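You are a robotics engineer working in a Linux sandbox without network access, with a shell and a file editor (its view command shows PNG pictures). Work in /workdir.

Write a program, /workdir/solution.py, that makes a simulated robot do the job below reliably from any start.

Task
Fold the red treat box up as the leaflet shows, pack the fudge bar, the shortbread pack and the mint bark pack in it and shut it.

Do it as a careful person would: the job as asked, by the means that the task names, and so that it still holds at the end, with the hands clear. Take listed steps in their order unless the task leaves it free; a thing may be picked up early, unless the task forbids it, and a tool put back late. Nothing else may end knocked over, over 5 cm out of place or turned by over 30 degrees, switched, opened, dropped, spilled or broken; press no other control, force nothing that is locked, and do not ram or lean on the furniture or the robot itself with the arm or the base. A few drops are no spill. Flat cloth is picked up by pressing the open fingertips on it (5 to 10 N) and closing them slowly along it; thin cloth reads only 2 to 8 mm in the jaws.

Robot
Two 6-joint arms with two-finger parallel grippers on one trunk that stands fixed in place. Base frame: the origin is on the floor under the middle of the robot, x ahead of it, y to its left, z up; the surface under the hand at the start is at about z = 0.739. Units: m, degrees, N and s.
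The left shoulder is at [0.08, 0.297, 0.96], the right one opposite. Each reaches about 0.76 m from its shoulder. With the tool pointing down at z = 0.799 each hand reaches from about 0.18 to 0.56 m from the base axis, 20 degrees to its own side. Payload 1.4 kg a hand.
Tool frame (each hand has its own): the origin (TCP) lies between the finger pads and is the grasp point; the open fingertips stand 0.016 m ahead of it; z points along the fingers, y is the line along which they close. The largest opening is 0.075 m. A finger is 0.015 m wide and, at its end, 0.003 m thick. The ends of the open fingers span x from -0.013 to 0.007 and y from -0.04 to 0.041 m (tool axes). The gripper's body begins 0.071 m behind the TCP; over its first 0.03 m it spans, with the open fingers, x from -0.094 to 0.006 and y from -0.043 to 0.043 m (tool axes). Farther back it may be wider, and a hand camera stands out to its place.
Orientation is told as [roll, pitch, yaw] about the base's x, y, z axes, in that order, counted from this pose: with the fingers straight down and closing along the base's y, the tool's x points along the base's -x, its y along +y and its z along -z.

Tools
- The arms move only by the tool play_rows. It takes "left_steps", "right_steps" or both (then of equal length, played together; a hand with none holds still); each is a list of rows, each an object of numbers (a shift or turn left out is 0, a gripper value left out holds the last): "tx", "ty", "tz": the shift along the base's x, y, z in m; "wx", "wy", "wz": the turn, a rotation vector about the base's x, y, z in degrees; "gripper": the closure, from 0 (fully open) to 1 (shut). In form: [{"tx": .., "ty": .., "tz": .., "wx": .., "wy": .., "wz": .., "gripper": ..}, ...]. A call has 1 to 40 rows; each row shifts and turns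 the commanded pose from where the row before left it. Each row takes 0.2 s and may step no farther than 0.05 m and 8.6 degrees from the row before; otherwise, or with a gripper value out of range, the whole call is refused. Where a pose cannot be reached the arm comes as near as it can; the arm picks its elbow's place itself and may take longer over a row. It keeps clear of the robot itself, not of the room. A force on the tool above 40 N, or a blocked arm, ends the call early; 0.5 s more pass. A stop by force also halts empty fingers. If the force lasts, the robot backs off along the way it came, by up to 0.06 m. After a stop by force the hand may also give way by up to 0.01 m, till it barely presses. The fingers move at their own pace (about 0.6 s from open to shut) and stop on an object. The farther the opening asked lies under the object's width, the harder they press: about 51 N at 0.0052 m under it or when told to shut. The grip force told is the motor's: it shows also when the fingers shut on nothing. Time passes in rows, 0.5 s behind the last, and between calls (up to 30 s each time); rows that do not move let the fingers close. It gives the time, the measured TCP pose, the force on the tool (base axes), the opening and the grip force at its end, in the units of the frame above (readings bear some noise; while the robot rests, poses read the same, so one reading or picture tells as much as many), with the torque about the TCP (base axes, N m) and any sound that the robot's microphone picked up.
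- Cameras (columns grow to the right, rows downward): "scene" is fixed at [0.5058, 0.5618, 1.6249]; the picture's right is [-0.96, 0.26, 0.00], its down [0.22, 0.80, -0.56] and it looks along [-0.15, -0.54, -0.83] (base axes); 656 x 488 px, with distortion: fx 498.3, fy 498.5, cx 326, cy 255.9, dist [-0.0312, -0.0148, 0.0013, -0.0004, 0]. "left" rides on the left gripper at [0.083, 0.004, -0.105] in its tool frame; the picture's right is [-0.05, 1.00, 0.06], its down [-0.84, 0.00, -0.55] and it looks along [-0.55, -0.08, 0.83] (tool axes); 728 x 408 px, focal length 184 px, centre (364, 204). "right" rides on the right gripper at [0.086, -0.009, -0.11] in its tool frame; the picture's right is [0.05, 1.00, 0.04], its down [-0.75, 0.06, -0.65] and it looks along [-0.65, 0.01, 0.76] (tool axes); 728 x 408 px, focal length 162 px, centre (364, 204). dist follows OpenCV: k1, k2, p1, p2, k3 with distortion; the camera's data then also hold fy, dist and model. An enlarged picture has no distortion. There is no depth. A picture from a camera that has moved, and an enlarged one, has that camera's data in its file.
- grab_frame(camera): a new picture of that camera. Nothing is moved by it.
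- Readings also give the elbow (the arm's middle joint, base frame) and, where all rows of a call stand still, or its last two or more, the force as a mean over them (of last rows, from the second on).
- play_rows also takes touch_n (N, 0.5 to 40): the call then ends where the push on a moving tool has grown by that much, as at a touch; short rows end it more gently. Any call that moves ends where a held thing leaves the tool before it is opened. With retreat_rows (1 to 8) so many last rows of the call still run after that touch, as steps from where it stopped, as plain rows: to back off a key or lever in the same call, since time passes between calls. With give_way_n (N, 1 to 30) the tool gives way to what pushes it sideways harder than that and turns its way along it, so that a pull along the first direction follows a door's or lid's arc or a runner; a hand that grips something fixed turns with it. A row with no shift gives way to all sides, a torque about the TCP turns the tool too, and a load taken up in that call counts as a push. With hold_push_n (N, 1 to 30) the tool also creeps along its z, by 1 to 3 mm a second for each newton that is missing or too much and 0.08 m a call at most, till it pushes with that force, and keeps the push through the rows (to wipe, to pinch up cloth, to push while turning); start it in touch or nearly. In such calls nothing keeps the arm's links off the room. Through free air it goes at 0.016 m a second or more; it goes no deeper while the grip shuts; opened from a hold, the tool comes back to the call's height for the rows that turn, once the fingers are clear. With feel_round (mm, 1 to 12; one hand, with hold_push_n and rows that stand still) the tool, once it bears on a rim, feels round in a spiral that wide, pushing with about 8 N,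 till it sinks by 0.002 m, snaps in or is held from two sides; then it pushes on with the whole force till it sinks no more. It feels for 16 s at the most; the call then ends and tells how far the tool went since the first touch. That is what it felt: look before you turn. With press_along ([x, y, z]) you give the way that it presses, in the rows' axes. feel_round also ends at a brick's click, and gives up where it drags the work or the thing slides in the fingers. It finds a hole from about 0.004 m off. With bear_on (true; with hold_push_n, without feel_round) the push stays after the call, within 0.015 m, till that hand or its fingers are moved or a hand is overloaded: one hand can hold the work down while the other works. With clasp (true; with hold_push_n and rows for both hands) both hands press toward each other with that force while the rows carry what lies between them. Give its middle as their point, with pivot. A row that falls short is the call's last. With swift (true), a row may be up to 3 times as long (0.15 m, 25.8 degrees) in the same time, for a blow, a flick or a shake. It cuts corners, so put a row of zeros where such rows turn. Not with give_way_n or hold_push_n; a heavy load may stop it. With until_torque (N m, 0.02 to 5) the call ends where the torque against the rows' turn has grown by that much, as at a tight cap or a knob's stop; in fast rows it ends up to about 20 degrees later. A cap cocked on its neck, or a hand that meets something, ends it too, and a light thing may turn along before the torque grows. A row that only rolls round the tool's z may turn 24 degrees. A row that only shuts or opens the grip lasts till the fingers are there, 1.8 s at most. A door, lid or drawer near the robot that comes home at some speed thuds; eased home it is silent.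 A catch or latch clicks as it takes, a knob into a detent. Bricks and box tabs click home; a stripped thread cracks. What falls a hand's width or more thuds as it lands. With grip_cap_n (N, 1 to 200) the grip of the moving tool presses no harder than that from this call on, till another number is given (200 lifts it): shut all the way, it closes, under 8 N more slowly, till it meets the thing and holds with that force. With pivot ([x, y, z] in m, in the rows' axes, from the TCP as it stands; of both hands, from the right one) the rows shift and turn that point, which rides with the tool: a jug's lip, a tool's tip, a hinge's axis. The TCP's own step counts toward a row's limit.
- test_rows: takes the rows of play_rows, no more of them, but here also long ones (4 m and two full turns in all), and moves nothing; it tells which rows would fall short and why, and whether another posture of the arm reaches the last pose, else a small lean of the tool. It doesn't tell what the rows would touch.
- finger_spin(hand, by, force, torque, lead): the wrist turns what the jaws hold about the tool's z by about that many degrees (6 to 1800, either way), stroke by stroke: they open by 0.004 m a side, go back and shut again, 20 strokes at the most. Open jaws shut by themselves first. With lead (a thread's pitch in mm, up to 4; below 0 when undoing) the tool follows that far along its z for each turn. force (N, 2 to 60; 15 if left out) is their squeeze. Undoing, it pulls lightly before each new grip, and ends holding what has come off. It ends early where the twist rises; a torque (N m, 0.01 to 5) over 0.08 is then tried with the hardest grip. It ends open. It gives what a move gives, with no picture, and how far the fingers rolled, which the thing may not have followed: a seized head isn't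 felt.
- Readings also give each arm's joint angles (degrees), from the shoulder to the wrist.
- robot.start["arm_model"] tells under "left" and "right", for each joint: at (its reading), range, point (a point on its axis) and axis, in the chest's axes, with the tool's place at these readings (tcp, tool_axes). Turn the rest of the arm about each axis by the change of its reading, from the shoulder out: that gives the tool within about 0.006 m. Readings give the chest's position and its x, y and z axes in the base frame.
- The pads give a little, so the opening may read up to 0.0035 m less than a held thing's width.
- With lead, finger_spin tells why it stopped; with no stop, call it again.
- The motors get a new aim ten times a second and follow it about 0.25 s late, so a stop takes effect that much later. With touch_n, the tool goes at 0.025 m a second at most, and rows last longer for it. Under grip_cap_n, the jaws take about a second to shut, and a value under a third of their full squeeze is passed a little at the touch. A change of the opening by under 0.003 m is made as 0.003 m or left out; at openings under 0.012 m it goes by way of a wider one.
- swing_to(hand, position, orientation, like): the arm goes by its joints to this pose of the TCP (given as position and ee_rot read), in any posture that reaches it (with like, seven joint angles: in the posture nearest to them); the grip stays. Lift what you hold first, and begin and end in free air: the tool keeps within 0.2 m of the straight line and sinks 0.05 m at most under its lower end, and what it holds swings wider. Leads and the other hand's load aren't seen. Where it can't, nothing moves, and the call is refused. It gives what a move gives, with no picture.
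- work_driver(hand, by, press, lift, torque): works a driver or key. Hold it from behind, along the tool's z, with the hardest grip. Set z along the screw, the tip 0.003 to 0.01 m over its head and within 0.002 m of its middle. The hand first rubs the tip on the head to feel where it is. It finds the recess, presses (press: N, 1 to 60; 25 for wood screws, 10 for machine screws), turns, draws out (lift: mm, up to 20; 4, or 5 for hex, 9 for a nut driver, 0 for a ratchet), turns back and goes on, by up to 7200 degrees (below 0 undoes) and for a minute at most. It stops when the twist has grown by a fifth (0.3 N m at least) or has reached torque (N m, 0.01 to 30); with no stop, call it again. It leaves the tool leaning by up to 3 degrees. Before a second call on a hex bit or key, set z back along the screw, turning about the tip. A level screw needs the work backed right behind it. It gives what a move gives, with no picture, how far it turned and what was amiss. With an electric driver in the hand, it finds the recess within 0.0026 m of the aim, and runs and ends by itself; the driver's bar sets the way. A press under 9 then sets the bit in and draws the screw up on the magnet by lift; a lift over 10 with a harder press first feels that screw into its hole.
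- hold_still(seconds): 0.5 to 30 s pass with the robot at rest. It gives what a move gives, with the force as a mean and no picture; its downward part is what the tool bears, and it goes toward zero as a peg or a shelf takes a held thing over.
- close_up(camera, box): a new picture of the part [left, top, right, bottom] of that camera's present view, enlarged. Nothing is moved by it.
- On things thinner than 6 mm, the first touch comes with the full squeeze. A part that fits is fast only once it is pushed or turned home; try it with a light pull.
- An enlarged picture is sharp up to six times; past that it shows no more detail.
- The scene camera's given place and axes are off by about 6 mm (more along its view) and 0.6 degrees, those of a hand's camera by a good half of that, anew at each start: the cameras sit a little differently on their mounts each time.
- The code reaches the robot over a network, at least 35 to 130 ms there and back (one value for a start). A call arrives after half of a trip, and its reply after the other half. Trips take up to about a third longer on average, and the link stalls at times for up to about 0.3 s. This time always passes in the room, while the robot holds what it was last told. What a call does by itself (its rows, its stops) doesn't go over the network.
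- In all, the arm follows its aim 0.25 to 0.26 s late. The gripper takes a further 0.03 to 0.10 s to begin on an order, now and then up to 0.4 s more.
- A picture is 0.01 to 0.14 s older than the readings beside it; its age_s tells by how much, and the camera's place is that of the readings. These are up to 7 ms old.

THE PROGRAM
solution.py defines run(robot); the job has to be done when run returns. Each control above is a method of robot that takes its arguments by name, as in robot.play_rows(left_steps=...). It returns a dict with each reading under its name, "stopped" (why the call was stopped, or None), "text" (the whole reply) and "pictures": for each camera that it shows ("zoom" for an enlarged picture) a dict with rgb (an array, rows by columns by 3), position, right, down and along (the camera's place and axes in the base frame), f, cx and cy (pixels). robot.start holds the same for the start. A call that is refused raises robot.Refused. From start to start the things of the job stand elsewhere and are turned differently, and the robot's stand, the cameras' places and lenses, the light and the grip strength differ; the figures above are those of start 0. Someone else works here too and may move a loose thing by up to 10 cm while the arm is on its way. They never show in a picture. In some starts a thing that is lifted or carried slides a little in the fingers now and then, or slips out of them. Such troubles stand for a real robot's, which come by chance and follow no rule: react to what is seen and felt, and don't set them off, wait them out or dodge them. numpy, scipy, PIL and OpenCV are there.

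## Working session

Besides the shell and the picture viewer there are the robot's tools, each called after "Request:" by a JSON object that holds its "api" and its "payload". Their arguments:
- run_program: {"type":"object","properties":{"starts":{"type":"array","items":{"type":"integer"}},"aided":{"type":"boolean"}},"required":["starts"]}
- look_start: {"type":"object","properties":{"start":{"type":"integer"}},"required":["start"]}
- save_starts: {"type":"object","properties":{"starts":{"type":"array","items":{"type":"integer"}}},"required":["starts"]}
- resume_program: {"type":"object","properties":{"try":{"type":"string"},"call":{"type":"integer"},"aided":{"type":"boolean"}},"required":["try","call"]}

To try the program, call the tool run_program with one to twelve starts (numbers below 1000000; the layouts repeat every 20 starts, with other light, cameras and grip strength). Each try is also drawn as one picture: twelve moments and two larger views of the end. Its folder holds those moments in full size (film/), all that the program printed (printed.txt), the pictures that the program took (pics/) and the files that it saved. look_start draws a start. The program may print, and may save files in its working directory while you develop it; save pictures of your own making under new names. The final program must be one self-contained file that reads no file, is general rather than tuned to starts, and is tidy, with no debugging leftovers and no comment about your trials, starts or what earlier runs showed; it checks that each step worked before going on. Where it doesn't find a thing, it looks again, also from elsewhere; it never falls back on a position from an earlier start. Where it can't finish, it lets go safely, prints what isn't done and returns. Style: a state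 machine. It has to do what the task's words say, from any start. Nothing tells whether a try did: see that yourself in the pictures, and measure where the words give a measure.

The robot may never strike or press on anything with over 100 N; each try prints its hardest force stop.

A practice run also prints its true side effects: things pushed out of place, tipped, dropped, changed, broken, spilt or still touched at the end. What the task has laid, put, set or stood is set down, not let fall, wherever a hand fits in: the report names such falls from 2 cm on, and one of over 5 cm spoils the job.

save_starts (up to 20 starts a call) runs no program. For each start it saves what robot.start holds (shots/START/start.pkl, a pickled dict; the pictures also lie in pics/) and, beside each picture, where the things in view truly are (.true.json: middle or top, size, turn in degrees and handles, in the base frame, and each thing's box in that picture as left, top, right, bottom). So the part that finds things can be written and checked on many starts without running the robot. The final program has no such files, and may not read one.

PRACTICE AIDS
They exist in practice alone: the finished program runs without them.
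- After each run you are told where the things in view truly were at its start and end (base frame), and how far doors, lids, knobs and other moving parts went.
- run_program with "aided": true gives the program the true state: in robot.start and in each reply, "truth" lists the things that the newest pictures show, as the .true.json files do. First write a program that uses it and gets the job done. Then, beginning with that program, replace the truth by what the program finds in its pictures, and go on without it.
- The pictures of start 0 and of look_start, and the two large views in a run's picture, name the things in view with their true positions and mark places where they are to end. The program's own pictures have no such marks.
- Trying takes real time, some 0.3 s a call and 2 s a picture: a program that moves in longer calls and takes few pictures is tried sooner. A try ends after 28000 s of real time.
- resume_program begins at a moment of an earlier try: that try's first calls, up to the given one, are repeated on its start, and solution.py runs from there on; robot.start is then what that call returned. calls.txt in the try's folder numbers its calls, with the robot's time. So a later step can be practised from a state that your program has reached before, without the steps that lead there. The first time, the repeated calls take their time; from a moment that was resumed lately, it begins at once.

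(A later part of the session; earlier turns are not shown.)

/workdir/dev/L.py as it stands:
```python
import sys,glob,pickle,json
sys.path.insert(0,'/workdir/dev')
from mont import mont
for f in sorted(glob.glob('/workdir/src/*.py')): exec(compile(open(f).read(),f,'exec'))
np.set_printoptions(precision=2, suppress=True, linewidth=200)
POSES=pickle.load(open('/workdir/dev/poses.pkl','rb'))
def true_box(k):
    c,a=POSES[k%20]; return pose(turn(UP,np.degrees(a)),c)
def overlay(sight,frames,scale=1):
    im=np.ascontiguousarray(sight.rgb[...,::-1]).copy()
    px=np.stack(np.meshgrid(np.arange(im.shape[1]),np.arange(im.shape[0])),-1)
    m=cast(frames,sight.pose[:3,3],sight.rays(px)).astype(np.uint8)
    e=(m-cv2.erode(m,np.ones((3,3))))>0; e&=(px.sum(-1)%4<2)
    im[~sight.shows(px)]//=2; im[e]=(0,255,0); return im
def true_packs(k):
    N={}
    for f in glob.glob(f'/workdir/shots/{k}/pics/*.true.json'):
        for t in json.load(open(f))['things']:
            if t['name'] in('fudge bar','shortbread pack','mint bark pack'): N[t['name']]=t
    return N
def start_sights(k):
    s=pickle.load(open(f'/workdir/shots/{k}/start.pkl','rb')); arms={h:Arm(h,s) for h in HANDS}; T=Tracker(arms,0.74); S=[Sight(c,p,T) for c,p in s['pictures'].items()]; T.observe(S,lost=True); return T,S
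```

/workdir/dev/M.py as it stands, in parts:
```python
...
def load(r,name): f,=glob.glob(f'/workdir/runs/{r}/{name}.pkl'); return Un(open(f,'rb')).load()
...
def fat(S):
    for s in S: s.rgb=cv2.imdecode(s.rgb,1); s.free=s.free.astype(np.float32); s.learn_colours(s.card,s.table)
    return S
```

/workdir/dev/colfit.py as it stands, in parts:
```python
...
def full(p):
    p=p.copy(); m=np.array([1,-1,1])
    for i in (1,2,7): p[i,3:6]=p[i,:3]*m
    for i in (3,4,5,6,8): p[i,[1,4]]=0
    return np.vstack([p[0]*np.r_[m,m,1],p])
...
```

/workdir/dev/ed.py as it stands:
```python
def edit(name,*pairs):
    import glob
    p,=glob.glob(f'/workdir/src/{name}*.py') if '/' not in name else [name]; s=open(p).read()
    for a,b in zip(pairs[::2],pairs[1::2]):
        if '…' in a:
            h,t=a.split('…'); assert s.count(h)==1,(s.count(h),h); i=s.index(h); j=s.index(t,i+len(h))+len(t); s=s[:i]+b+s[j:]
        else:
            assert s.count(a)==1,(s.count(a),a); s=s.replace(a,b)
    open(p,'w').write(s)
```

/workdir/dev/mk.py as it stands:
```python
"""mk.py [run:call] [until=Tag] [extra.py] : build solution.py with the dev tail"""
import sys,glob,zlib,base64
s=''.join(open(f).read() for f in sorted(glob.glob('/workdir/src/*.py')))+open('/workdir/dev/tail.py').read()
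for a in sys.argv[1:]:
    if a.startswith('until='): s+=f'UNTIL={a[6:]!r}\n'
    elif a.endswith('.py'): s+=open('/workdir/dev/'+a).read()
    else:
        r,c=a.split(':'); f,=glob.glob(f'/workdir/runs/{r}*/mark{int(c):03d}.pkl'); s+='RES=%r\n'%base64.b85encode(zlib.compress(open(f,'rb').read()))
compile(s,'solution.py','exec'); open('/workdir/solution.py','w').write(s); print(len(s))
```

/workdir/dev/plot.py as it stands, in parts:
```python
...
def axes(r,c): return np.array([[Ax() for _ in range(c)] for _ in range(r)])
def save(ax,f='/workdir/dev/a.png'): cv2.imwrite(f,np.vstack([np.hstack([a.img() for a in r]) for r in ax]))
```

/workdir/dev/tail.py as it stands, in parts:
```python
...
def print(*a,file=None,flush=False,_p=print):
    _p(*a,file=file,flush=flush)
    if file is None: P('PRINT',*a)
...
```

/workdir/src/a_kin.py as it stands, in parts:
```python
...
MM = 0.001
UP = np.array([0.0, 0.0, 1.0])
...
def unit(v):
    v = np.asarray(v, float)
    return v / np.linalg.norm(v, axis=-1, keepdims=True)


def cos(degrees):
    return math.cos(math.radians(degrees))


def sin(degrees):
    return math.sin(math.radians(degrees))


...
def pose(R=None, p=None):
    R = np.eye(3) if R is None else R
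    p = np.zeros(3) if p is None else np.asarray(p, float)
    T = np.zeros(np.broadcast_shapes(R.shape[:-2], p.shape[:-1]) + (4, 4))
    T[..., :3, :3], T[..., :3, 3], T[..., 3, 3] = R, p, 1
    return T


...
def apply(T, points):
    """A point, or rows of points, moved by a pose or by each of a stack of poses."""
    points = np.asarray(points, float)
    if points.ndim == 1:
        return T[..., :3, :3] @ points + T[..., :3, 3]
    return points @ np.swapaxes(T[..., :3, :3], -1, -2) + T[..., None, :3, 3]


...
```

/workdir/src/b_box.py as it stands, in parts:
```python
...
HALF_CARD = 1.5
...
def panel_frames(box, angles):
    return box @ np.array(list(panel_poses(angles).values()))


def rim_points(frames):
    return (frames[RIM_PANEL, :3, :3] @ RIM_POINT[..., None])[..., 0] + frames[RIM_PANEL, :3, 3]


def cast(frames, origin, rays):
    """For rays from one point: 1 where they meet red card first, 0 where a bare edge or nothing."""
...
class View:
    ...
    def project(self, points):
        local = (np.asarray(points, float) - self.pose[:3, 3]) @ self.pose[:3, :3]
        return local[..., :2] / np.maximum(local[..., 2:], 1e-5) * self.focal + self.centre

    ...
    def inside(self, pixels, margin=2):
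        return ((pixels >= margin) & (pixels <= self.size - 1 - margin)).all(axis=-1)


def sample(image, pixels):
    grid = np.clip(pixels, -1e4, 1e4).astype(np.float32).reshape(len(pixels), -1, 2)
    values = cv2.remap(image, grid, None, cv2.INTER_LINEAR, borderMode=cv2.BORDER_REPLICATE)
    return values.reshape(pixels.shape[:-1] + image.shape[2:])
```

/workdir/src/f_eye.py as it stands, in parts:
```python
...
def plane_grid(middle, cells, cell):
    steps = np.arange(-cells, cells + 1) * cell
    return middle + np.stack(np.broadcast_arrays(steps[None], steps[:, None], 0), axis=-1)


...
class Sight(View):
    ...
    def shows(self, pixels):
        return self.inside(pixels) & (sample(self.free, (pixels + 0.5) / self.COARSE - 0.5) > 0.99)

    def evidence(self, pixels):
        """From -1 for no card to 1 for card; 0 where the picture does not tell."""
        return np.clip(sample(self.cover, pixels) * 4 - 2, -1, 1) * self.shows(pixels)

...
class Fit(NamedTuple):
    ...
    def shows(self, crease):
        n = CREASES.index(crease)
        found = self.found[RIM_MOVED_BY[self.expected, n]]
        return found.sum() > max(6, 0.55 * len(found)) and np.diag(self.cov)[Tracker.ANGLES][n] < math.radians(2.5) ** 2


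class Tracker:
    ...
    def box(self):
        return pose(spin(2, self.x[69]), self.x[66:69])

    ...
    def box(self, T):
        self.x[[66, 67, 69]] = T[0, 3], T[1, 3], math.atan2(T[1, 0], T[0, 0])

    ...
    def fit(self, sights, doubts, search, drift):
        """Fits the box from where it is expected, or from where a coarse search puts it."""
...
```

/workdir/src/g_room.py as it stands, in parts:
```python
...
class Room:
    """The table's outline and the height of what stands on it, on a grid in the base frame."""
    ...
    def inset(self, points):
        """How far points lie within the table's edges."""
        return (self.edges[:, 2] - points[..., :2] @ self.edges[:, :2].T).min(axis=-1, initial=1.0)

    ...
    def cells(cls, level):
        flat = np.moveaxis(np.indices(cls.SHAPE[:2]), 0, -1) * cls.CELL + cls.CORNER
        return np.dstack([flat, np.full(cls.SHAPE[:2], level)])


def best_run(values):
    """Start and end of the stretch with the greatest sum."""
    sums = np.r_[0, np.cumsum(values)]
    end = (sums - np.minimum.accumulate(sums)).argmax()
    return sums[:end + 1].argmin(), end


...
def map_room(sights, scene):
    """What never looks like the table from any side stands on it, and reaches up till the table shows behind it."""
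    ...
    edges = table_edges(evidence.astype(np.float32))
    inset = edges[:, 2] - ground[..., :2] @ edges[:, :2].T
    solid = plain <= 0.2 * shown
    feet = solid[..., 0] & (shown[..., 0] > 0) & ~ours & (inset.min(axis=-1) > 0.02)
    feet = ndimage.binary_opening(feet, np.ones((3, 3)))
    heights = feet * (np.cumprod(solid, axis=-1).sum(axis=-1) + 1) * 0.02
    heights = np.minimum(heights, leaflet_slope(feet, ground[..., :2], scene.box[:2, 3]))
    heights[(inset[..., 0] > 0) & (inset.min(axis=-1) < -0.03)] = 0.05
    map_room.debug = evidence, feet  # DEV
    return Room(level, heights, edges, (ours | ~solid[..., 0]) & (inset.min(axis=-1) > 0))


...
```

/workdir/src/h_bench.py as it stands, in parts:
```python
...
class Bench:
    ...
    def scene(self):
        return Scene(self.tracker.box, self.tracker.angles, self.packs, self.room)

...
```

View /workdir/runs/091_start48/film.png

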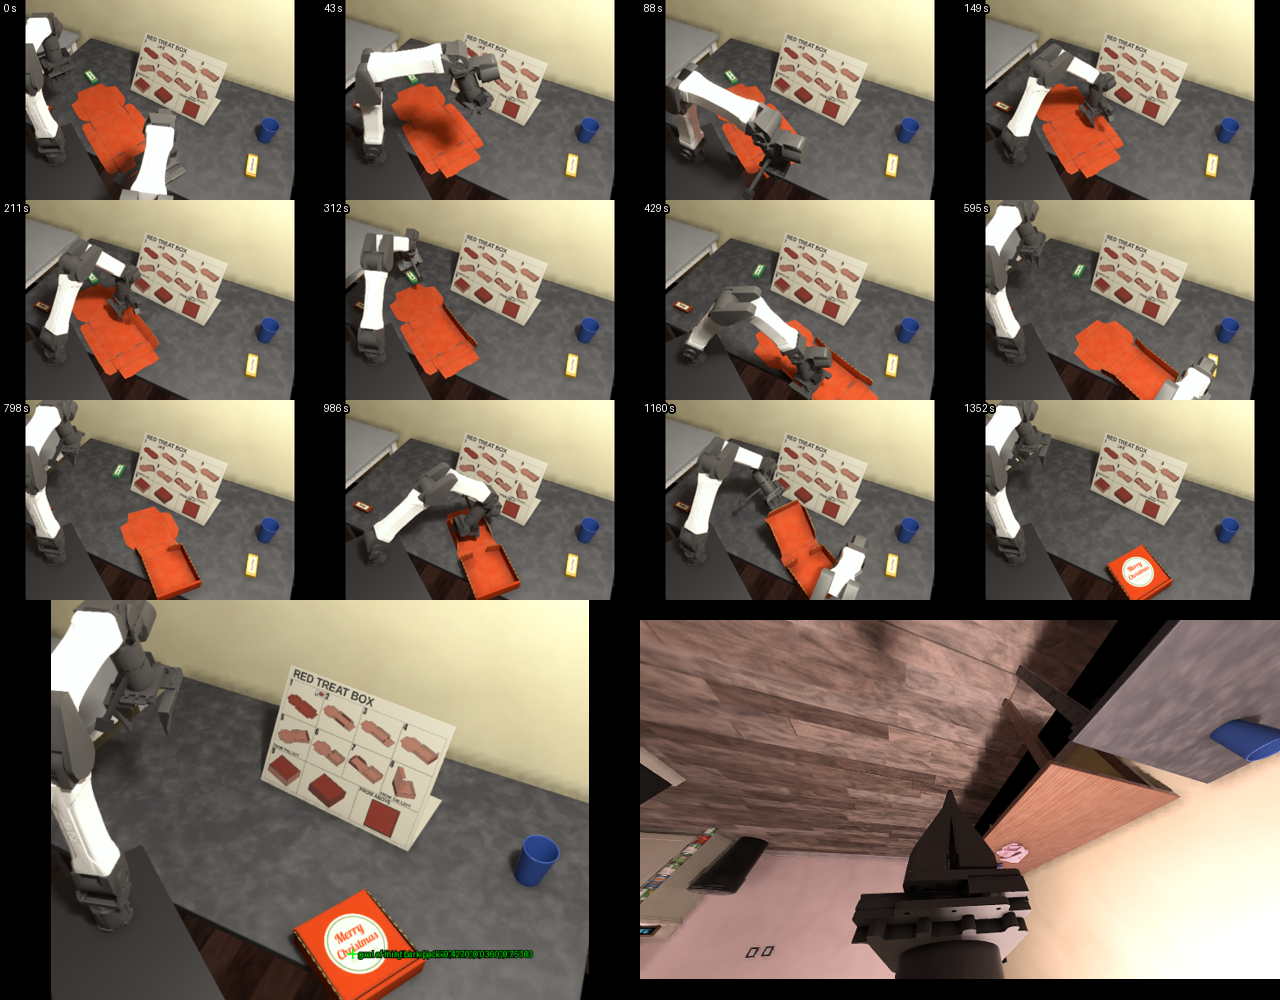

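View /workdir/runs/091_start49/film.png

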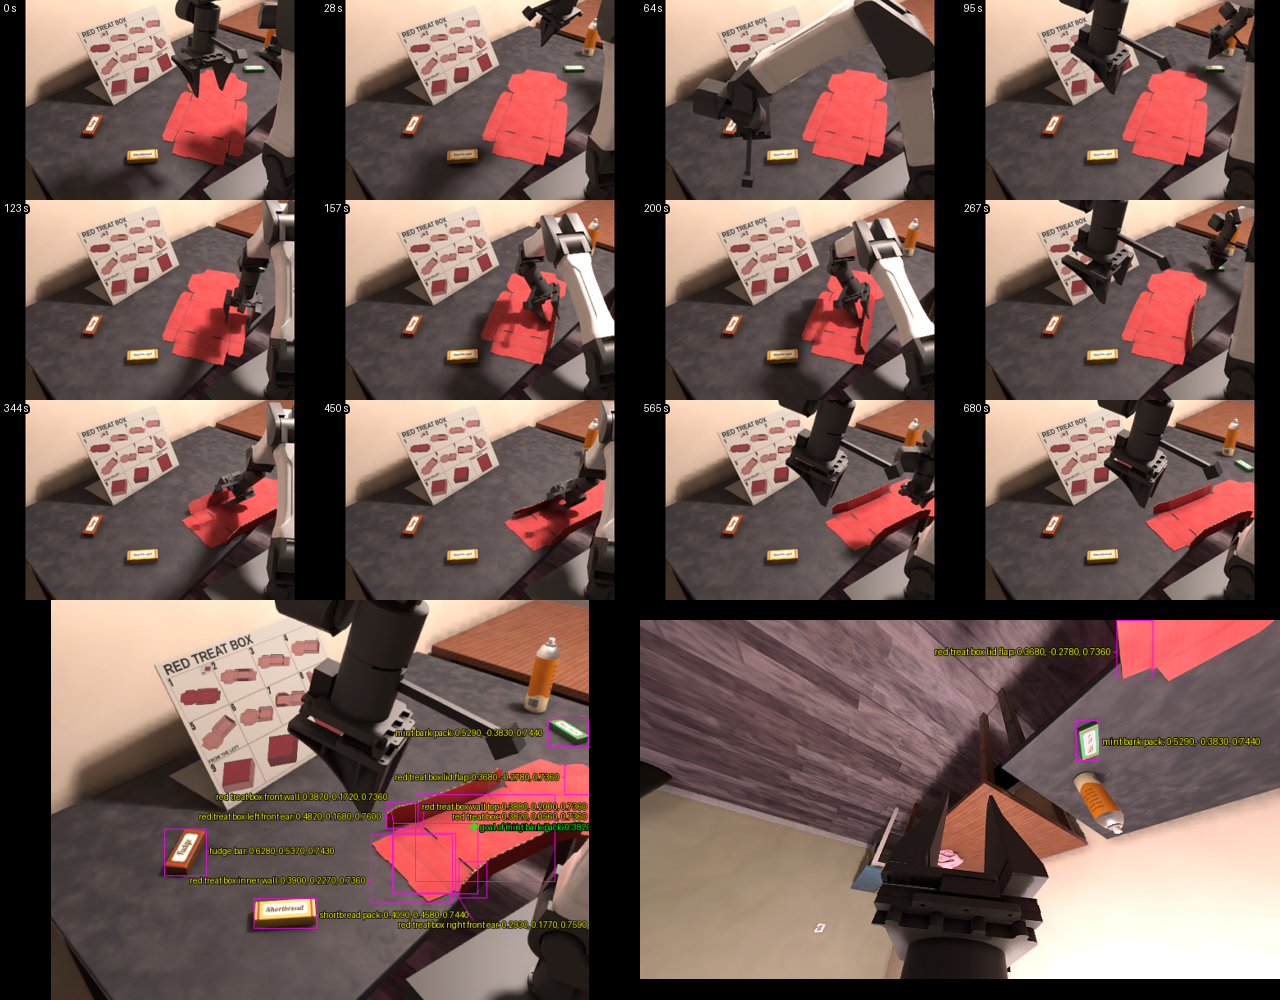

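```bash
cd /workdir; python3 dev/mk.py until=Fold:inner
```

```text
132270
```

Request:
{"api": "run_program", "payload": {"starts": [49], "aided": true}}

```text
start 49: the program ran to its end; ended at 756 s after 464 calls; force stops 0; side effects: none; picture: runs/092_start49/film.png
truly, at the start (base frame, m): red treat box middle [0.438, 0.17, 0.735], turned -140.0 degrees; fudge bar middle [0.628, 0.537, 0.743], turned -41.0 degrees; red treat box inside top [0.439, 0.169, 0.737], turned -140.0 degrees; shortbread pack middle [0.409, 0.458, 0.744], turned -118.0 degrees; mint bark pack middle [0.588, -0.238, 0.744], turned -121.0 degrees; red treat box right side middle [0.353, 0.099, 0.735], turned to 0.0 degrees (shut 90.0, open 0.0); red treat box inner wall middle [0.329, 0.302, 0.735], turned to 0.0 degrees (shut 90.0, open 0.0); red treat box wall top middle [0.346, 0.281, 0.735], turned to -0.0 degrees (shut 90.0, open 0.0); red treat box right back ear middle [0.427, 0.01, 0.735], turned to 0.0 degrees (shut 90.0, open 0.0); red treat box front wall middle [0.364, 0.26, 0.735], turned to -0.0 degrees (shut 90.0, open 0.0); red treat box right front ear middle [0.278, 0.189, 0.735], turned to -0.0 degrees (shut 90.0, open 0.0); red treat box left front ear middle [0.449, 0.331, 0.735], turned to -0.0 degrees (shut 90.0, open 0.0); red treat box right lid wing middle [0.508, -0.072, 0.735], turned to 0.0 degrees (shut 90.0, open 0.0); red treat box back wall middle [0.513, 0.081, 0.735], turned to -0.0 degrees (shut 90.0, open 0.0); red treat box left side middle [0.524, 0.241, 0.735], turned to 0.0 degrees (shut 90.0, open 0.0); red treat box lid middle [0.584, -0.005, 0.735], turned to 0.0 degrees (shut 90.0, open 0.0)
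truly, at the end (base frame, m): red treat box middle [0.402, 0.036, 0.736], turned -180.0 degrees; fudge bar middle [0.628, 0.537, 0.743], turned -41.0 degrees; red treat box inside top [0.402, 0.034, 0.737], turned -180.0 degrees; shortbread pack middle [0.409, 0.458, 0.744], turned -118.0 degrees; mint bark pack middle [0.53, -0.382, 0.744], turned 171.0 degrees; red treat box left front ear middle [0.461, 0.127, 0.763], turned to 85.9 degrees (shut 90.0, open 0.0); red treat box front wall middle [0.401, 0.152, 0.736], turned to 0.0 degrees (shut 90.0, open 0.0); red treat box wall top middle [0.401, 0.18, 0.736], turned to 0.0 degrees (shut 90.0, open 0.0); red treat box inner wall middle [0.4, 0.207, 0.736], turned to -0.0 degrees (shut 90.0, open 0.0); red treat box right front ear middle [0.342, 0.125, 0.762], turned to 87.0 degrees (shut 90.0, open 0.0); red treat box left side middle [0.491, 0.036, 0.76], turned to 84.8 degrees (shut 90.0, open 0.0); red treat box right side middle [0.313, 0.035, 0.76], turned to 85.5 degrees (shut 90.0, open 0.0); red treat box left back ear middle [0.496, -0.079, 0.759], turned to -8.7 degrees (shut 90.0, open 0.0); red treat box back wall middle [0.403, -0.081, 0.736], turned to 0.0 degrees (shut 90.0, open 0.0); red treat box right back ear middle [0.31, -0.08, 0.76], turned to -9.6 degrees (shut 90.0, open 0.0); red treat box lid middle [0.404, -0.192, 0.736], turned to -0.0 degrees (shut 90.0, open 0.0)
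truly, parts that move: red treat box right side turns from 90 (shut) to 0 (open) degrees: 0 at the start, 0 to 150 on the way, 85.5 at the end; red treat box inner wall turns from 90 (shut) to 0 (open) degrees: 0 at the start, -0.1 to 0 on the way, -0 at the end; red treat box wall top turns from 90 (shut) to 0 (open) degrees: -0 at the start, -0 to -0 on the way, 0 at the end; red treat box right back ear turns from 90 (shut) to 0 (open) degrees: 0 at the start, -32.5 to 0 on the way, -9.6 at the end; red treat box front wall turns from 90 (shut) to 0 (open) degrees: -0 at the start, -0.2 to 7.3 on the way, 0 at the end; red treat box right front ear turns from 90 (shut) to 0 (open) degrees: -0 at the start, -32.1 to 169.3 on the way, 87 at the end; red treat box left front ear turns from 90 (shut) to 0 (open) degrees: -0 at the start, -27.9 to 167.3 on the way, 85.9 at the end; red treat box right lid wing turns from 90 (shut) to 0 (open) degrees: 0 at the start, 0 to 0 on the way, 0 at the end
Setback in act: the box cannot be made out.
Setback in act: the box cannot be made out.
Setback in act: the box cannot be made out.
Setback in act: the box cannot be made out.
```

```bash
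cd /workdir && python3 dev/brief.py 092; grep 'look\|ACT\|PRINT' runs/092_start49/out.txt | cut -c1-110 | sed 's/^  look //; s/ [0-9]*s$//; s/z(.*//' | tr '\n' ';' | cut -c1-5500; cat dev/M.py; cat dev/v4.py
```

```text
092_start49 |81 side+ 21 35 60 78 85 |147 ^mbp |167 Drag |180 side- 19 28 35 57 78 84 |258 fe+ NOFIT NOFIT NOFIT NOFIT NOFIT [act: the box cannot be made out.] -12 NOFIT NOFIT NOFIT NOFIT NOFIT [act: the box cannot be made out.] -12 NOFIT NOFIT NOFIT NOFIT NOFIT [act: the box cannot be made out.] -12 |369 Drag |382 fe+ NOFIT NOFIT NOFIT NOFIT NOFIT [act: the box cannot be made out.] -12 87 |441 fe- 86 

look 0 srl 0.33 0.77 (431 171 -140);look 7 slr 0.84 (424 171 -140);look 14 slr 0.79 0.80 0.80 0.26 (424 171 -140);look 21 slr 0.87 (424 173 -140);look 28 slr 0.86 (422 172 -140);look 34 sl 0.85 (423 171 -140);look 39 sl 0.87 (424 171 -140);look 43 sl 0.86 (424 171 -140);look 47 sl 0.86 (424 170 -140);look 51 sl 0.84 (424 170 -140);look 55 sl 0.86 (424 170 -140);look 61 sr 0.78 0.79 0.79 0.26 (423 172 -140);look 65 sr 0.87 (423 171 -140);look 69 sr 0.81 0.79 0.83 (424 171 -140);look 73 sr 0.85 (424 171 -140);look 77 sr 0.85 (424 171 -140);look 81 sr 0.86 (424 171 -140);ACT 81 t110 Fold:side+ L(66 0 2);look 87 sl 0.79 0.80 0.79 0.21 (424 171 -140);look 97 sl 0.77 0.77 0.77 0.24 (428 174 -140) side+~25/21;ACT 97 t141 Fold:side+ L(63 0 2);look 107 sl 0.81 0.80 0.80 0.19 (428 174 -140) side+~37/35;ACT 107 t161 Fold:side+ L(57 0 2);look 119 sl 0.82 (428 174 -140) side+~61/60 fe+~1/0 be+~3/0;ACT 119 t183 Fold:side+ L(42 0 2);look 133 sl 0.80 0.80 0.81 0.20 (428 173 -140) side+~80/78 fe+~-4/-5 be+~-2/-5;ACT 133 t207 Fold:side+ L(36 0 2);look 147 sl 0.84 (427 173 -140) side+~87/85 fe+~-9/-12 be+~-10/-12;ACT 147 t232 SetAside:mbp R(278 475 92);ACT 167 t281 Drag:_ L(205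 53 75);look 173 sl 0.88 (427 173 -140);look 180 sl 0.91 (398 63 -180);ACT 180 t299 Fold:side- L(-66 -28 2);look 184 sl 0.87 (398 64 180);look 194 sl 0.83 (391 64 -180) side-~18/19;ACT 194 t323 Fold:side- L(-65 0 2);look 205 sl 0.82 (387 62 -180) side-~25/28;ACT 205 t343 Fold:side- L(-62 0 2);look 218 sl 0.81 0.81 0.82 0.15 (366 58 -178) side-~36/35;ACT 218 t365 Fold:side- L(-58 0 2);look 230 sl 0.86 (365 59 -178) side-~59/57 fe-~1/1 be-~1/1;ACT 230 t387 Fold:side- L(-44 0 2);look 244 sl 0.87 (365 59 -178) side-~79/78 fe-~-3/-4 be-~-3/-4;ACT 244 t411 Fold:side- L(-36 0 2);look 258 sl 0.88 (365 60 -178) side-~86/84 fe-~-6/-8 be-~-6/-9;ACT 258 t435 Ear:fe+ L(55 -109 75);look 264 sr 0.82 0.81 0.81 0.14 (364 62 -178);look 273 sl 0.52 0.50 0.50 0.12 (364 62 -178) side+~84/104;look 275 sl 0.50 0.48 0.51 0.12 (364 62 -178) side+~84/104;look 279 sl 0.47 0.41 0.40 0.20 (364 62 -178) side+~84/105;look 283 sl 0.33 0.27 0.29 0.11 (364 62 -178) side+~84/105;look 287 sl 0.36 0.16 (364 62 -178) side+~84/105;PRINT Setback in act: the box cannot be made out.;look 295 sl 0.89 (353 54 -180) fe+~-12/-12;ACT 295 t488 Ear:fe+ L(54 -109 74);look 301 sr 0.82 0.82 0.82 0.02 (354 55 -179);look 310 sl 0.43 0.22 0.22 0.10 (354 55 -179) side+~85/108;look 312 sl 0.43 0.22 0.22 0.09 (354 55 -179) side+~85/108;look 316 sl 0.26 0.22 0.23 0.07 (354 55 -179) side+~85/108;look 320 sl 0.16 0.18 0.18 0.17 (354 55 -179) side+~85/108;look 324 sl 0.11 0.12 (354 55 -179) side+~85/108;PRINT Setback in act: the box cannot be made out.;look 332 sl 0.88 (348 56 -179) fe+~-12/-12;ACT 332 t538 Ear:fe+ L(54 -109 74);look 338 sr 0.77 0.77 0.77 0.15 (349 57 -179);look 347 sl 0.25 0.42 0.46 0.07 (349 57 -179) front~0/7 side+~85/116;look 349 sl 0.24 0.28 0.47 0.07 (349 57 -179) front~0/7 side+~85/116;look 353 sl 0.15 0.11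 0.10 0.10 (349 57 -179) front~0/7 side+~85/116;look 357 sl 0.07 0.24 0.13 0.05 (349 57 -179) front~0/7 side+~85/116;look 361 sl 0.32 0.17 (349 57 -179) front~0/6 side+~85/114 side-~87/78;PRINT Setback in act: the box cannot be made out.;look 369 sl 0.80 0.83 (336 45 -179) fe+~-12/-12;ACT 369 t587 Drag:_ R(-159 72 74);look 375 sr 0.75 0.76 0.78 0.07 (337 46 -179);look 382 sr 0.83 (394 38 -179);ACT 382 t623 Ear:fe+ L(54 -109 74);look 388 sr 0.79 0.80 0.80 0.13 (394 38 -179);look 397 sl 0.37 0.43 0.42 0.05 (394 38 -179) side+~85/94;look 399 sl 0.37 0.42 0.42 0.04 (394 38 -179) side+~85/94;look 403 sl 0.40 0.24 0.26 0.09 (394 38 -179) side+~85/95;look 407 sl 0.43 0.42 0.36 0.13 (394 38 -179) side+~85/96;look 411 sl 0.55 0.18 (394 38 -179) side+~85/96;PRINT Setback in act: the box cannot be made out.;look 419 sl 0.89 (390 38 -179) fe+~-12/-12;ACT 419 t674 Ear:fe+ L(54 -109 74);look 425 sr 0.78 0.78 0.78 0.06 (390 39 -179);look 433 sl 0.68 0.67 0.65 0.06 (391 38 -179) side-~73/80 be+~-13/-8*;look 441 sl 0.89 (390 39 -179) fe+~86/87;ACT 441 t713 Ear:fe- L(-56 -109 77);look 447 sr 0.84 (391 40 -179);look 456 sl 0.82 0.81 0.82 (390 38 -179) side-~81/88;look 464 sl 0.96 (388 38 -179) fe-~86/86;
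"""offline: load marks of real runs"""
import sys,io,glob
sys.path.insert(0,'/workdir/dev')
src=''.join(open(f).read() for f in sorted(glob.glob('/workdir/src/*.py')))+open('/workdir/dev/tail.py').read().replace("open('out.txt','w')","sys.stdout").replace("if file is None: P('PRINT',*a)","pass").replace("with open(name,'wb') as f: Pk(f).dump(o)","pass")
exec(src); SPY=None
np.set_printoptions(precision=2, suppress=True, linewidth=200)
def load(r,name): f,=glob.glob(f'/workdir/runs/{r}/{name}.pkl'); return Un(open(f,'rb')).load()
def mark(r,n):
    job=Job.__new__(Job); job.__dict__,left,_=load(r,'mark%03d'%n); job.bench.planner.shunned=[]; old_mark(job.bench); job.__dict__.setdefault('weighed',{None,Drag} if job.__dict__.get('placed') else {None}); job.agenda=leaflet(job.bench)[-left:]; return job
def fat(S):
    for s in S: s.rgb=cv2.imdecode(s.rgb,1); s.free=s.free.astype(np.float32); s.learn_colours(s.card,s.table)
    return S
import sys,time; sys.path.insert(0,'dev')
from L import *
ims=[]
def draw(room,sc):
    ev,feet=map_room.debug; im=np.dstack([np.clip(ev*100+110,0,255)]*3).astype(np.uint8); G=Room.cells(0)
    im[feet]=np.stack([0*room.heights,room.heights*800,0*room.heights+255],-1)[feet]; im[np.abs(room.inset(G))<0.006]=(0,255,0)
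    for p in np.r_[rim_points(panel_frames(sc.box,sc.angles)),[apply(T,[d,0,0]) for T in sc.packs.values() for d in np.arange(-.05,.051,.01)]]:
        i,j=((p[:2]-Room.CORNER)/Room.CELL).round().astype(int); im[min(i,114),min(j,209)]=(255,0,0)
    return im[::-1,::-1]
if __name__=='__main__':
  for k in range(40):
    T,S=start_sights(k); o=[]; packs={}; t=time.time(); TP=true_packs(k)
    for n in PACK_HUES:
        M,sc=find_pack(n,S,apply(T.box,[0,.075,-.0015]),0.62,0.004); packs[n]=M
        if n in TP:
            R=T.box@inverse(true_box(k))@pose(turn(UP,TP[n]['yaw']),TP[n]['centre']); e=np.linalg.norm((M-R)[:2,3])*1000; da=(heading(M)-heading(R)+90)%180-90
            o.append('%.2f'%sc+('(%.0fmm %.0f)'%(e,da) if e>9 or abs(da)>5 else ''))
        else: o.append('%.2f?'%sc)
    t1=time.time(); sc=Scene(T.box,T.angles,packs,None); room=map_room(S,sc); ims.append(draw(room,sc))
    print(k,'%.2f:'%max(f.share for f in T.fits),*o,end=' | ')
  print(t1-t,time.time()-t1); cv2.imwrite('dev/a.png',mont(ims,7,1,list(range(40))))
```

```bash
cd /workdir && grep 'ACT.*fe+\|tilt' runs/092_start49/out.txt | cut -c1-150 | head; cat > dev/v5.py <<'E'
"""draw the table edges of real surveys into the scene picture"""
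from M import *
import sys
ims=[]
for r in sys.argv[1:]:
    S,sc,tb,tp=load(r,'survey'); S=fat(S); room=map_room(S,sc); ev,feet=map_room.debug
    im=np.dstack([np.clip(ev*100+110,0,255)]*3).astype(np.uint8); G=Room.cells(0)
    im[feet]=(0,0,255); im[np.abs(room.inset(G))<0.006]=(0,255,0)
    for p in rim_points(panel_frames(sc.box,sc.angles)):
        i,j=((p[:2]-Room.CORNER)/Room.CELL).round().astype(int); im[i,j]=(255,0,0)
    s=[s for s in S if s.camera=='scene'][0]; pic=s.rgb[...,::-1].copy()
    for e in room.edges:
        pts=np.c_[e[:2]*e[2]+np.linspace(-1,1,200)[:,None]*[-e[1],e[0]],np.full(200,room.level)]; pts=pts[room.inset(pts)>-0.001]
        for p in s.project(pts):
            if s.inside(p): cv2.circle(pic,tuple(int(x) for x in p),2,(0,255,0),-1)
    t=np.hstack([cv2.resize(im[::-1,::-1],(420,230),interpolation=0),cv2.resize(pic,(310,230),interpolation=cv2.INTER_AREA)]); cv2.putText(t,r,(3,14),0,.5,(0,255,255)); ims.append(t)
ims+=[0*ims[0]]*(len(ims)%2)
cv2.imwrite('/workdir/dev/a.png',np.vstack([np.hstack(ims[i:i+2]) for i in range(0,len(ims),2)]))
E
ls runs/*/survey.pkl | cut -d/ -f2 | tr '\n' ' '; dev/py dev/v5.py 092_start49 086_start9 077_start8 086_start10 088_start11 088_start12
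```

```text
do 177 L(202 56 28) e(-1 1 0) F(-1 5 6) o2/57 B(411 63 180) tilt5 side+=90
ACT 258 t435 Ear:fe+ L(55 -109 75)z(51 29 -81)x(-8 95 29)-1 R(88 70 24)z(0 -26 -97)x(0 97 -26)-0
do 269 R(92 71 16) e(4 1 -8) F(0 0 8) o2/57 B(375 58 180) tilt11 side+=98
ACT 295 t488 Ear:fe+ L(54 -109 74)z(0 69 -72)x(50 62 60)-4 R(88 70 24)z(0 0 -100)x(0 100 0)-0
do 306 R(94 68 12) e(6 -2 -12) F(1 0 7) o2/57 B(359 54 179) tilt17 side+=105
ACT 332 t538 Ear:fe+ L(54 -109 74)z(51 29 -81)x(14 90 42)-3 R(88 70 24)z(0 -26 -97)x(0 97 -26)-6
do 343 R(105 82 8) e(17 12 -16) F(0 1 5) o2/56 B(337 45 -179) tilt21 side+=111 front=6
ACT 382 t623 Ear:fe+ L(54 -109 74)z(0 41 -91)x(50 79 35)-0 R(88 70 24)z(0 -26 -97)x(0 97 -26)-0
do 393 R(90 71 21) e(3 1 -3) F(0 1 13) o2/57 B(405 35 -180) tilt5 side+=91
ACT 419 t674 Ear:fe+ L(54 -109 74)z(0 21 -98)x(71 69 15)-1 R(88 70 24)z(0 -50 -87)x(0 87 -50)-2
075_start1 077_start19 077_start4 077_start7 077_start8 081_start0 081_start2 081_start3 081_start4 081_start5 081_start7 086_start10 086_start13 086_start2 086_start4 086_start6 086_start9 088_start11 088_start12 088_start14 088_start15 088_start16 088_start17 088_start18 092_start49 
```

View /workdir/dev/a.png

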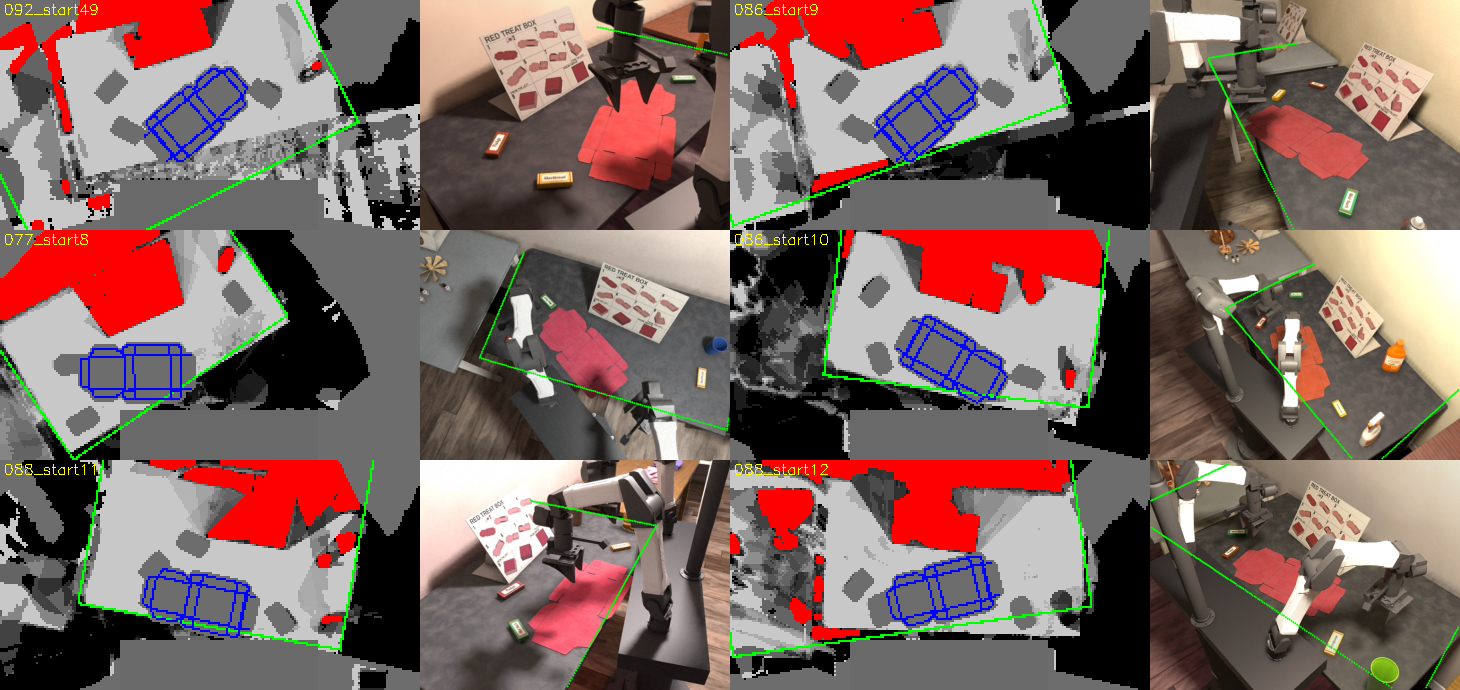

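```bash
cd /workdir; cat > dev/t2.py <<'E'
from M import *
import sys
ims=[]
for r in sys.argv[1:]:
    S,sc,tb,tp=load(r,'survey'); S=fat(S); level=sc.box[2,3]-.0015
    G=plane_grid(np.array([.4,0.05,level]),190,0.005)[:,80:290]
    E=[];V=[]
    for s in S:
        px=s.project(G); ok=s.shows(px)&(unit(s.pose[:3,3]-G)[...,2]>0.3); ok=ndimage.binary_erosion(ok,iterations=2)
        L=cv2.GaussianBlur(np.log(sample(s.rgb,px)/s.table.astype(np.float32)+0.15),(0,0),1)
        g=np.stack(np.gradient(L,axis=(0,1)),-1); m=np.sqrt((g**2).sum((-1,-2))/3)
        E.append(np.minimum(m/0.06,1)*ok); V.append(ok)
    im=(np.sum(E,0)/(np.sum(V,0)+0.5)*255).astype(np.uint8).T[::-1,::-1]; im=np.dstack([im]*3).copy(); cv2.putText(im,r+' %d'%len(S),(3,14),0,.5,(0,255,255)); ims.append(im)
ims+=[0*ims[0]]*(-len(ims)%3)
cv2.imwrite('/workdir/dev/a.png',np.vstack([np.hstack(ims[i:i+3]) for i in range(0,len(ims),3)]))
E
dev/py dev/t2.py 092_start49 086_start9 077_start8 086_start10 088_start11 088_start12 088_start14 088_start15 088_start16 081_start3 081_start4 086_start2
```

```text
(no output)
```

View /workdir/dev/a.png

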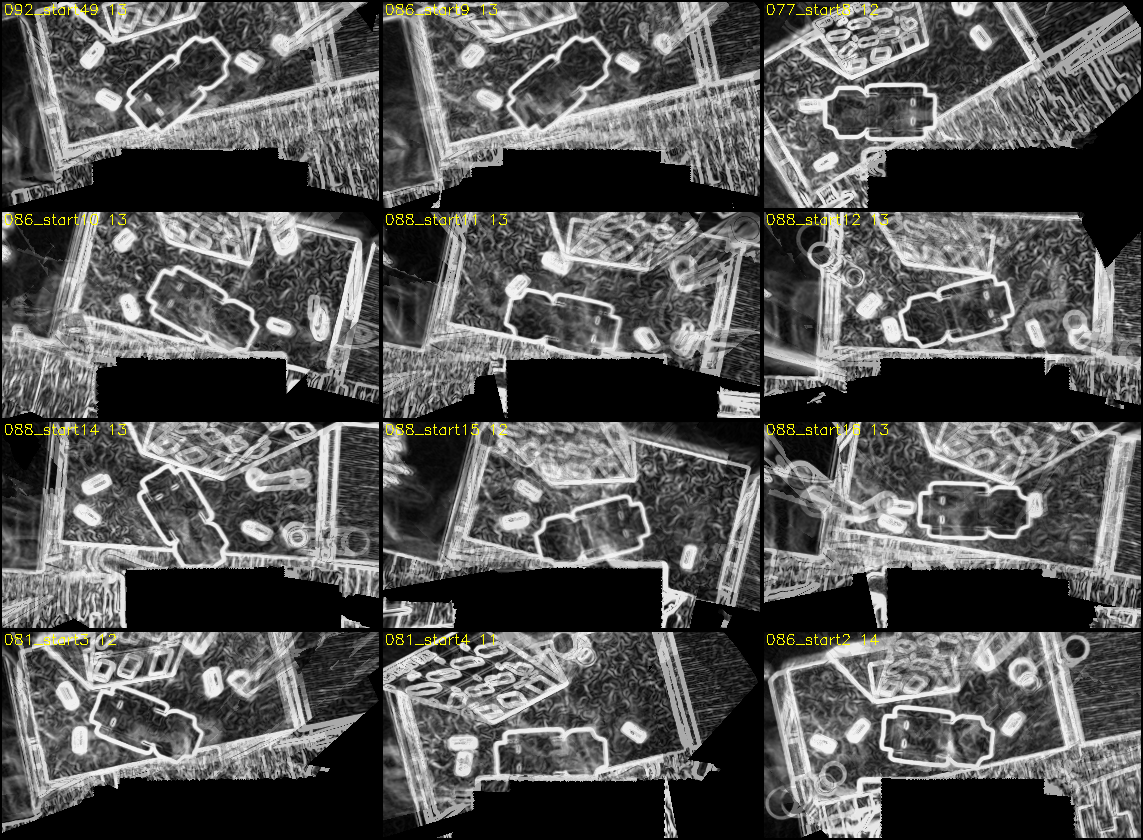

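```bash
cd /workdir && cat > dev/t.py <<'E'
from ed import edit
edit('g',"def best_run(values):…    return np.array(edges)\n",'''def contrast_map(sights, ground):
    """For points at the table's level, from -0.5 to 0.5: whether the pictures agree that the colour changes there."""
    total, count = np.zeros((2,) + ground.shape[:2], np.float32)
    for sight in sights:
        pixels = sight.project(ground)
        steep = unit(sight.pose[:3, 3] - ground)[..., 2] > 0.3
        shown = ndimage.binary_erosion(sight.shows(pixels) & steep, iterations=2)
        logs = cv2.GaussianBlur(np.log(sample(sight.rgb, pixels) / sight.table + 0.15), (0, 0), 1)
        slope = np.sqrt(np.square(np.gradient(logs, axis=(0, 1))).sum(axis=(0, 3)) / 3)
        total += shown * (np.minimum(slope / 0.06, 1) - 0.5)
        count += shown
    return total / (count + 0.5)


def table_edges(sights, scene, cell=0.005, cells=200):
    """The near, right and left edge: lines of contrast, square to each other, with plain table within them."""
    middle = apply(scene.box, [0, 0.075, -HALF_CARD * MM])
    ground, above = plane_grid(middle, cells, cell), middle + 20 * UP
    blank = cast(panel_frames(scene.box, scene.angles), above, ground - above) > 0
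    contrast = contrast_map(sights, ground) * ~ndimage.binary_dilation(blank, iterations=4)

    def best_line(turned):
        """The row, short of the middle one, that is most like an edge with the table in the rows after it."""
        within = cv2.blur(turned, (5, 7))[8:cells]
        scores = (np.maximum(turned[:cells - 8], 0) * np.maximum(0.05 - within, 0)).sum(axis=1)
        return scores.max(), scores.argmax()

    fits = []
    for angle in np.arange(-45, 45.1, 0.5):
        turned = cv2.warpAffine(contrast, cv2.getRotationMatrix2D((cells, cells), angle, 1), contrast.shape)
        near = best_line(turned.T)
        table = turned[:, near[1]:near[1] + int(0.55 / cell)]
        scores, rows = zip(near, best_line(table), best_line(table[::-1]))
        normals = np.array([(cos(angle + way), sin(angle + way)) for way in (180, -90, 90)])
        fits.append((sum(scores), np.c_[normals, normals @ middle[:2] + (cells - np.array(rows)) * cell]))
    return max(fits, key=lambda fit: fit[0])[1]
''',
"    evidence = np.where(ours…table_edges(evidence.astype(np.float32))\n","    edges = table_edges(sights, scene)\n",
"map_room.debug = evidence, feet","map_room.debug = np.where(ours | (shown[..., 0] == 0), 0, 2 * plain[..., 0] / np.maximum(shown[..., 0], 1) - 1.1), feet")
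edit('/workdir/dev/v5.py',"    t=np.hstack(…ims.append(t)\n","""    e=room.edges; print(r[9:],'%.1f near %.0f w %.0f'%(math.degrees(math.atan2(-e[0,1],-e[0,0])),-e[0,2]*1000,(e[1,2]+e[2,2])*1000),end=' | ')
    t=cv2.resize(pic,(300,222),interpolation=cv2.INTER_AREA); cv2.putText(t,r,(3,14),0,.5,(0,255,255)); ims.append(t)
""","(len(ims)%2)","(-len(ims)%5)","ims[i:i+2]) for i in range(0,len(ims),2)","ims[i:i+5]) for i in range(0,len(ims),5)")
E
dev/py dev/t.py; time dev/py dev/v5.py $(ls runs/*/survey.pkl | cut -d/ -f2)
```

```text
Traceback (most recent call last):
  File "/workdir/dev/v5.py", line 16, in <module>
    e=room.edges; print(r[9:],'%.1f near %.0f w %.0f'%(math.degrees(math.atan2(-e[0,1],-e[0,0])),-e[0,2]*1000,(e[1,2]+e[2,2])*1000),end=' | ')
                  ~~~~~^^^^^^^^^^^^^^^^^^^^^^^^^^^^^^^^^^^^^^^^^^^^^^^^^^^^^^^^^^^^^^^^^^^^^^^^^^^^^^^^^^^^^^^^^^^^^^^^^^^^^^^^^^^^^^^^^^^^^^^
TypeError: print() got an unexpected keyword argument 'end'

real	0m2.191s
user	0m1.815s
sys	0m0.226s
```

View /workdir/dev/a.png

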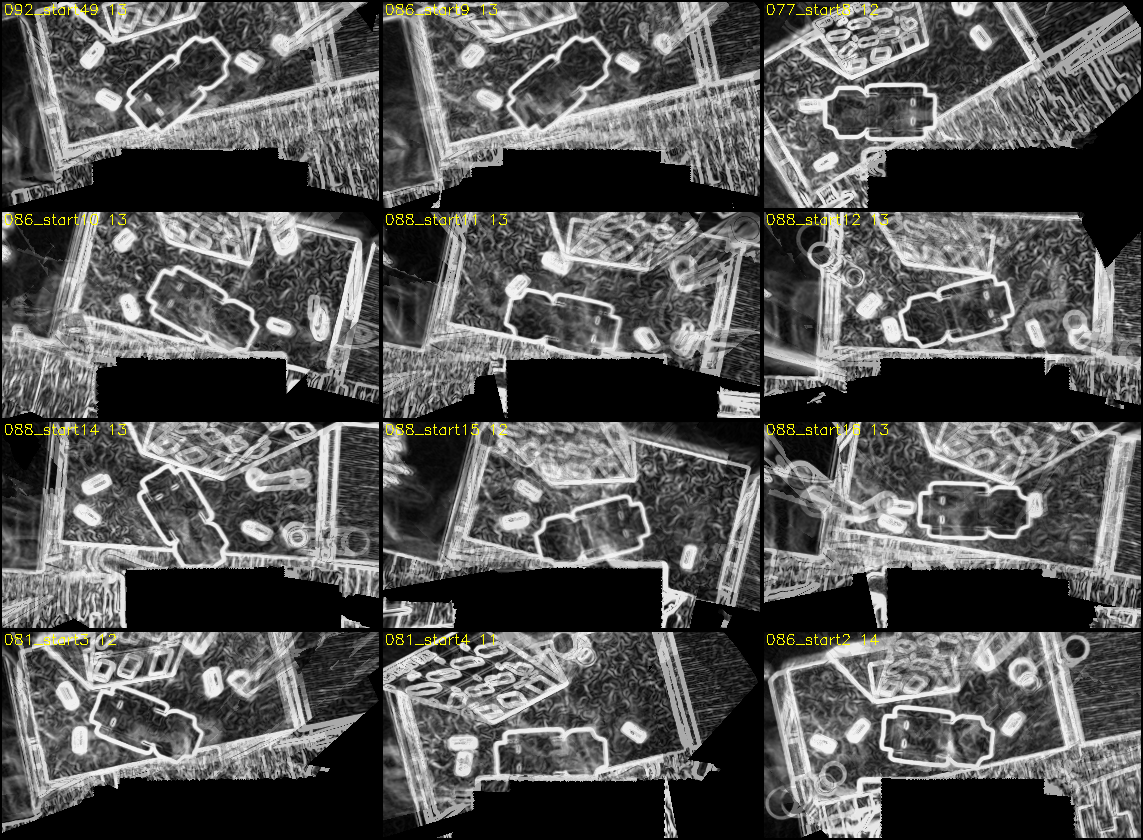

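```bash
cd /workdir && sed -i "s/e=room.edges; print(r\[9:\],\(.*\),end=' | ')/e=room.edges; sys.stdout.write(r[9:]+' '+\1+' | ')/" dev/v5.py; time dev/py dev/v5.py $(ls runs/*/survey.pkl | cut -d/ -f2)
```

```text
1 5.0 near 142 w 1285 | 19 -5.0 near 236 w 1285 | 4 15.0 near 154 w 1285 | 7 -3.0 near 179 w 1290 | 8 31.0 near 325 w 1280 | 0 -15.0 near 206 w 1295 | 2 13.0 near 180 w 1280 | 3 12.0 near 291 w 1260 | 4 15.0 near 154 w 1290 | 5 -6.5 near 198 w 1300 | 7 -3.0 near 174 w 1290 | 10 -13.5 near 210 w 1300 | 13 -12.5 near 215 w 1295 | 2 13.0 near 181 w 1280 | 4 15.0 near 154 w 1285 | 6 8.0 near 207 w 1280 | 9 13.5 near 318 w 1290 | 11 -10.5 near 201 w 1300 | 12 -2.0 near 180 w 1295 | 14 -4.0 near 236 w 1285 | 15 -14.5 near 150 w 1295 | 16 -9.5 near 250 w 1290 | 17 -12.5 near 252 w 1290 | 18 1.0 near 171 w 1290 | 49 13.5 near 316 w 1285 | 
real	0m35.447s
user	0m34.407s
sys	0m2.294s
```

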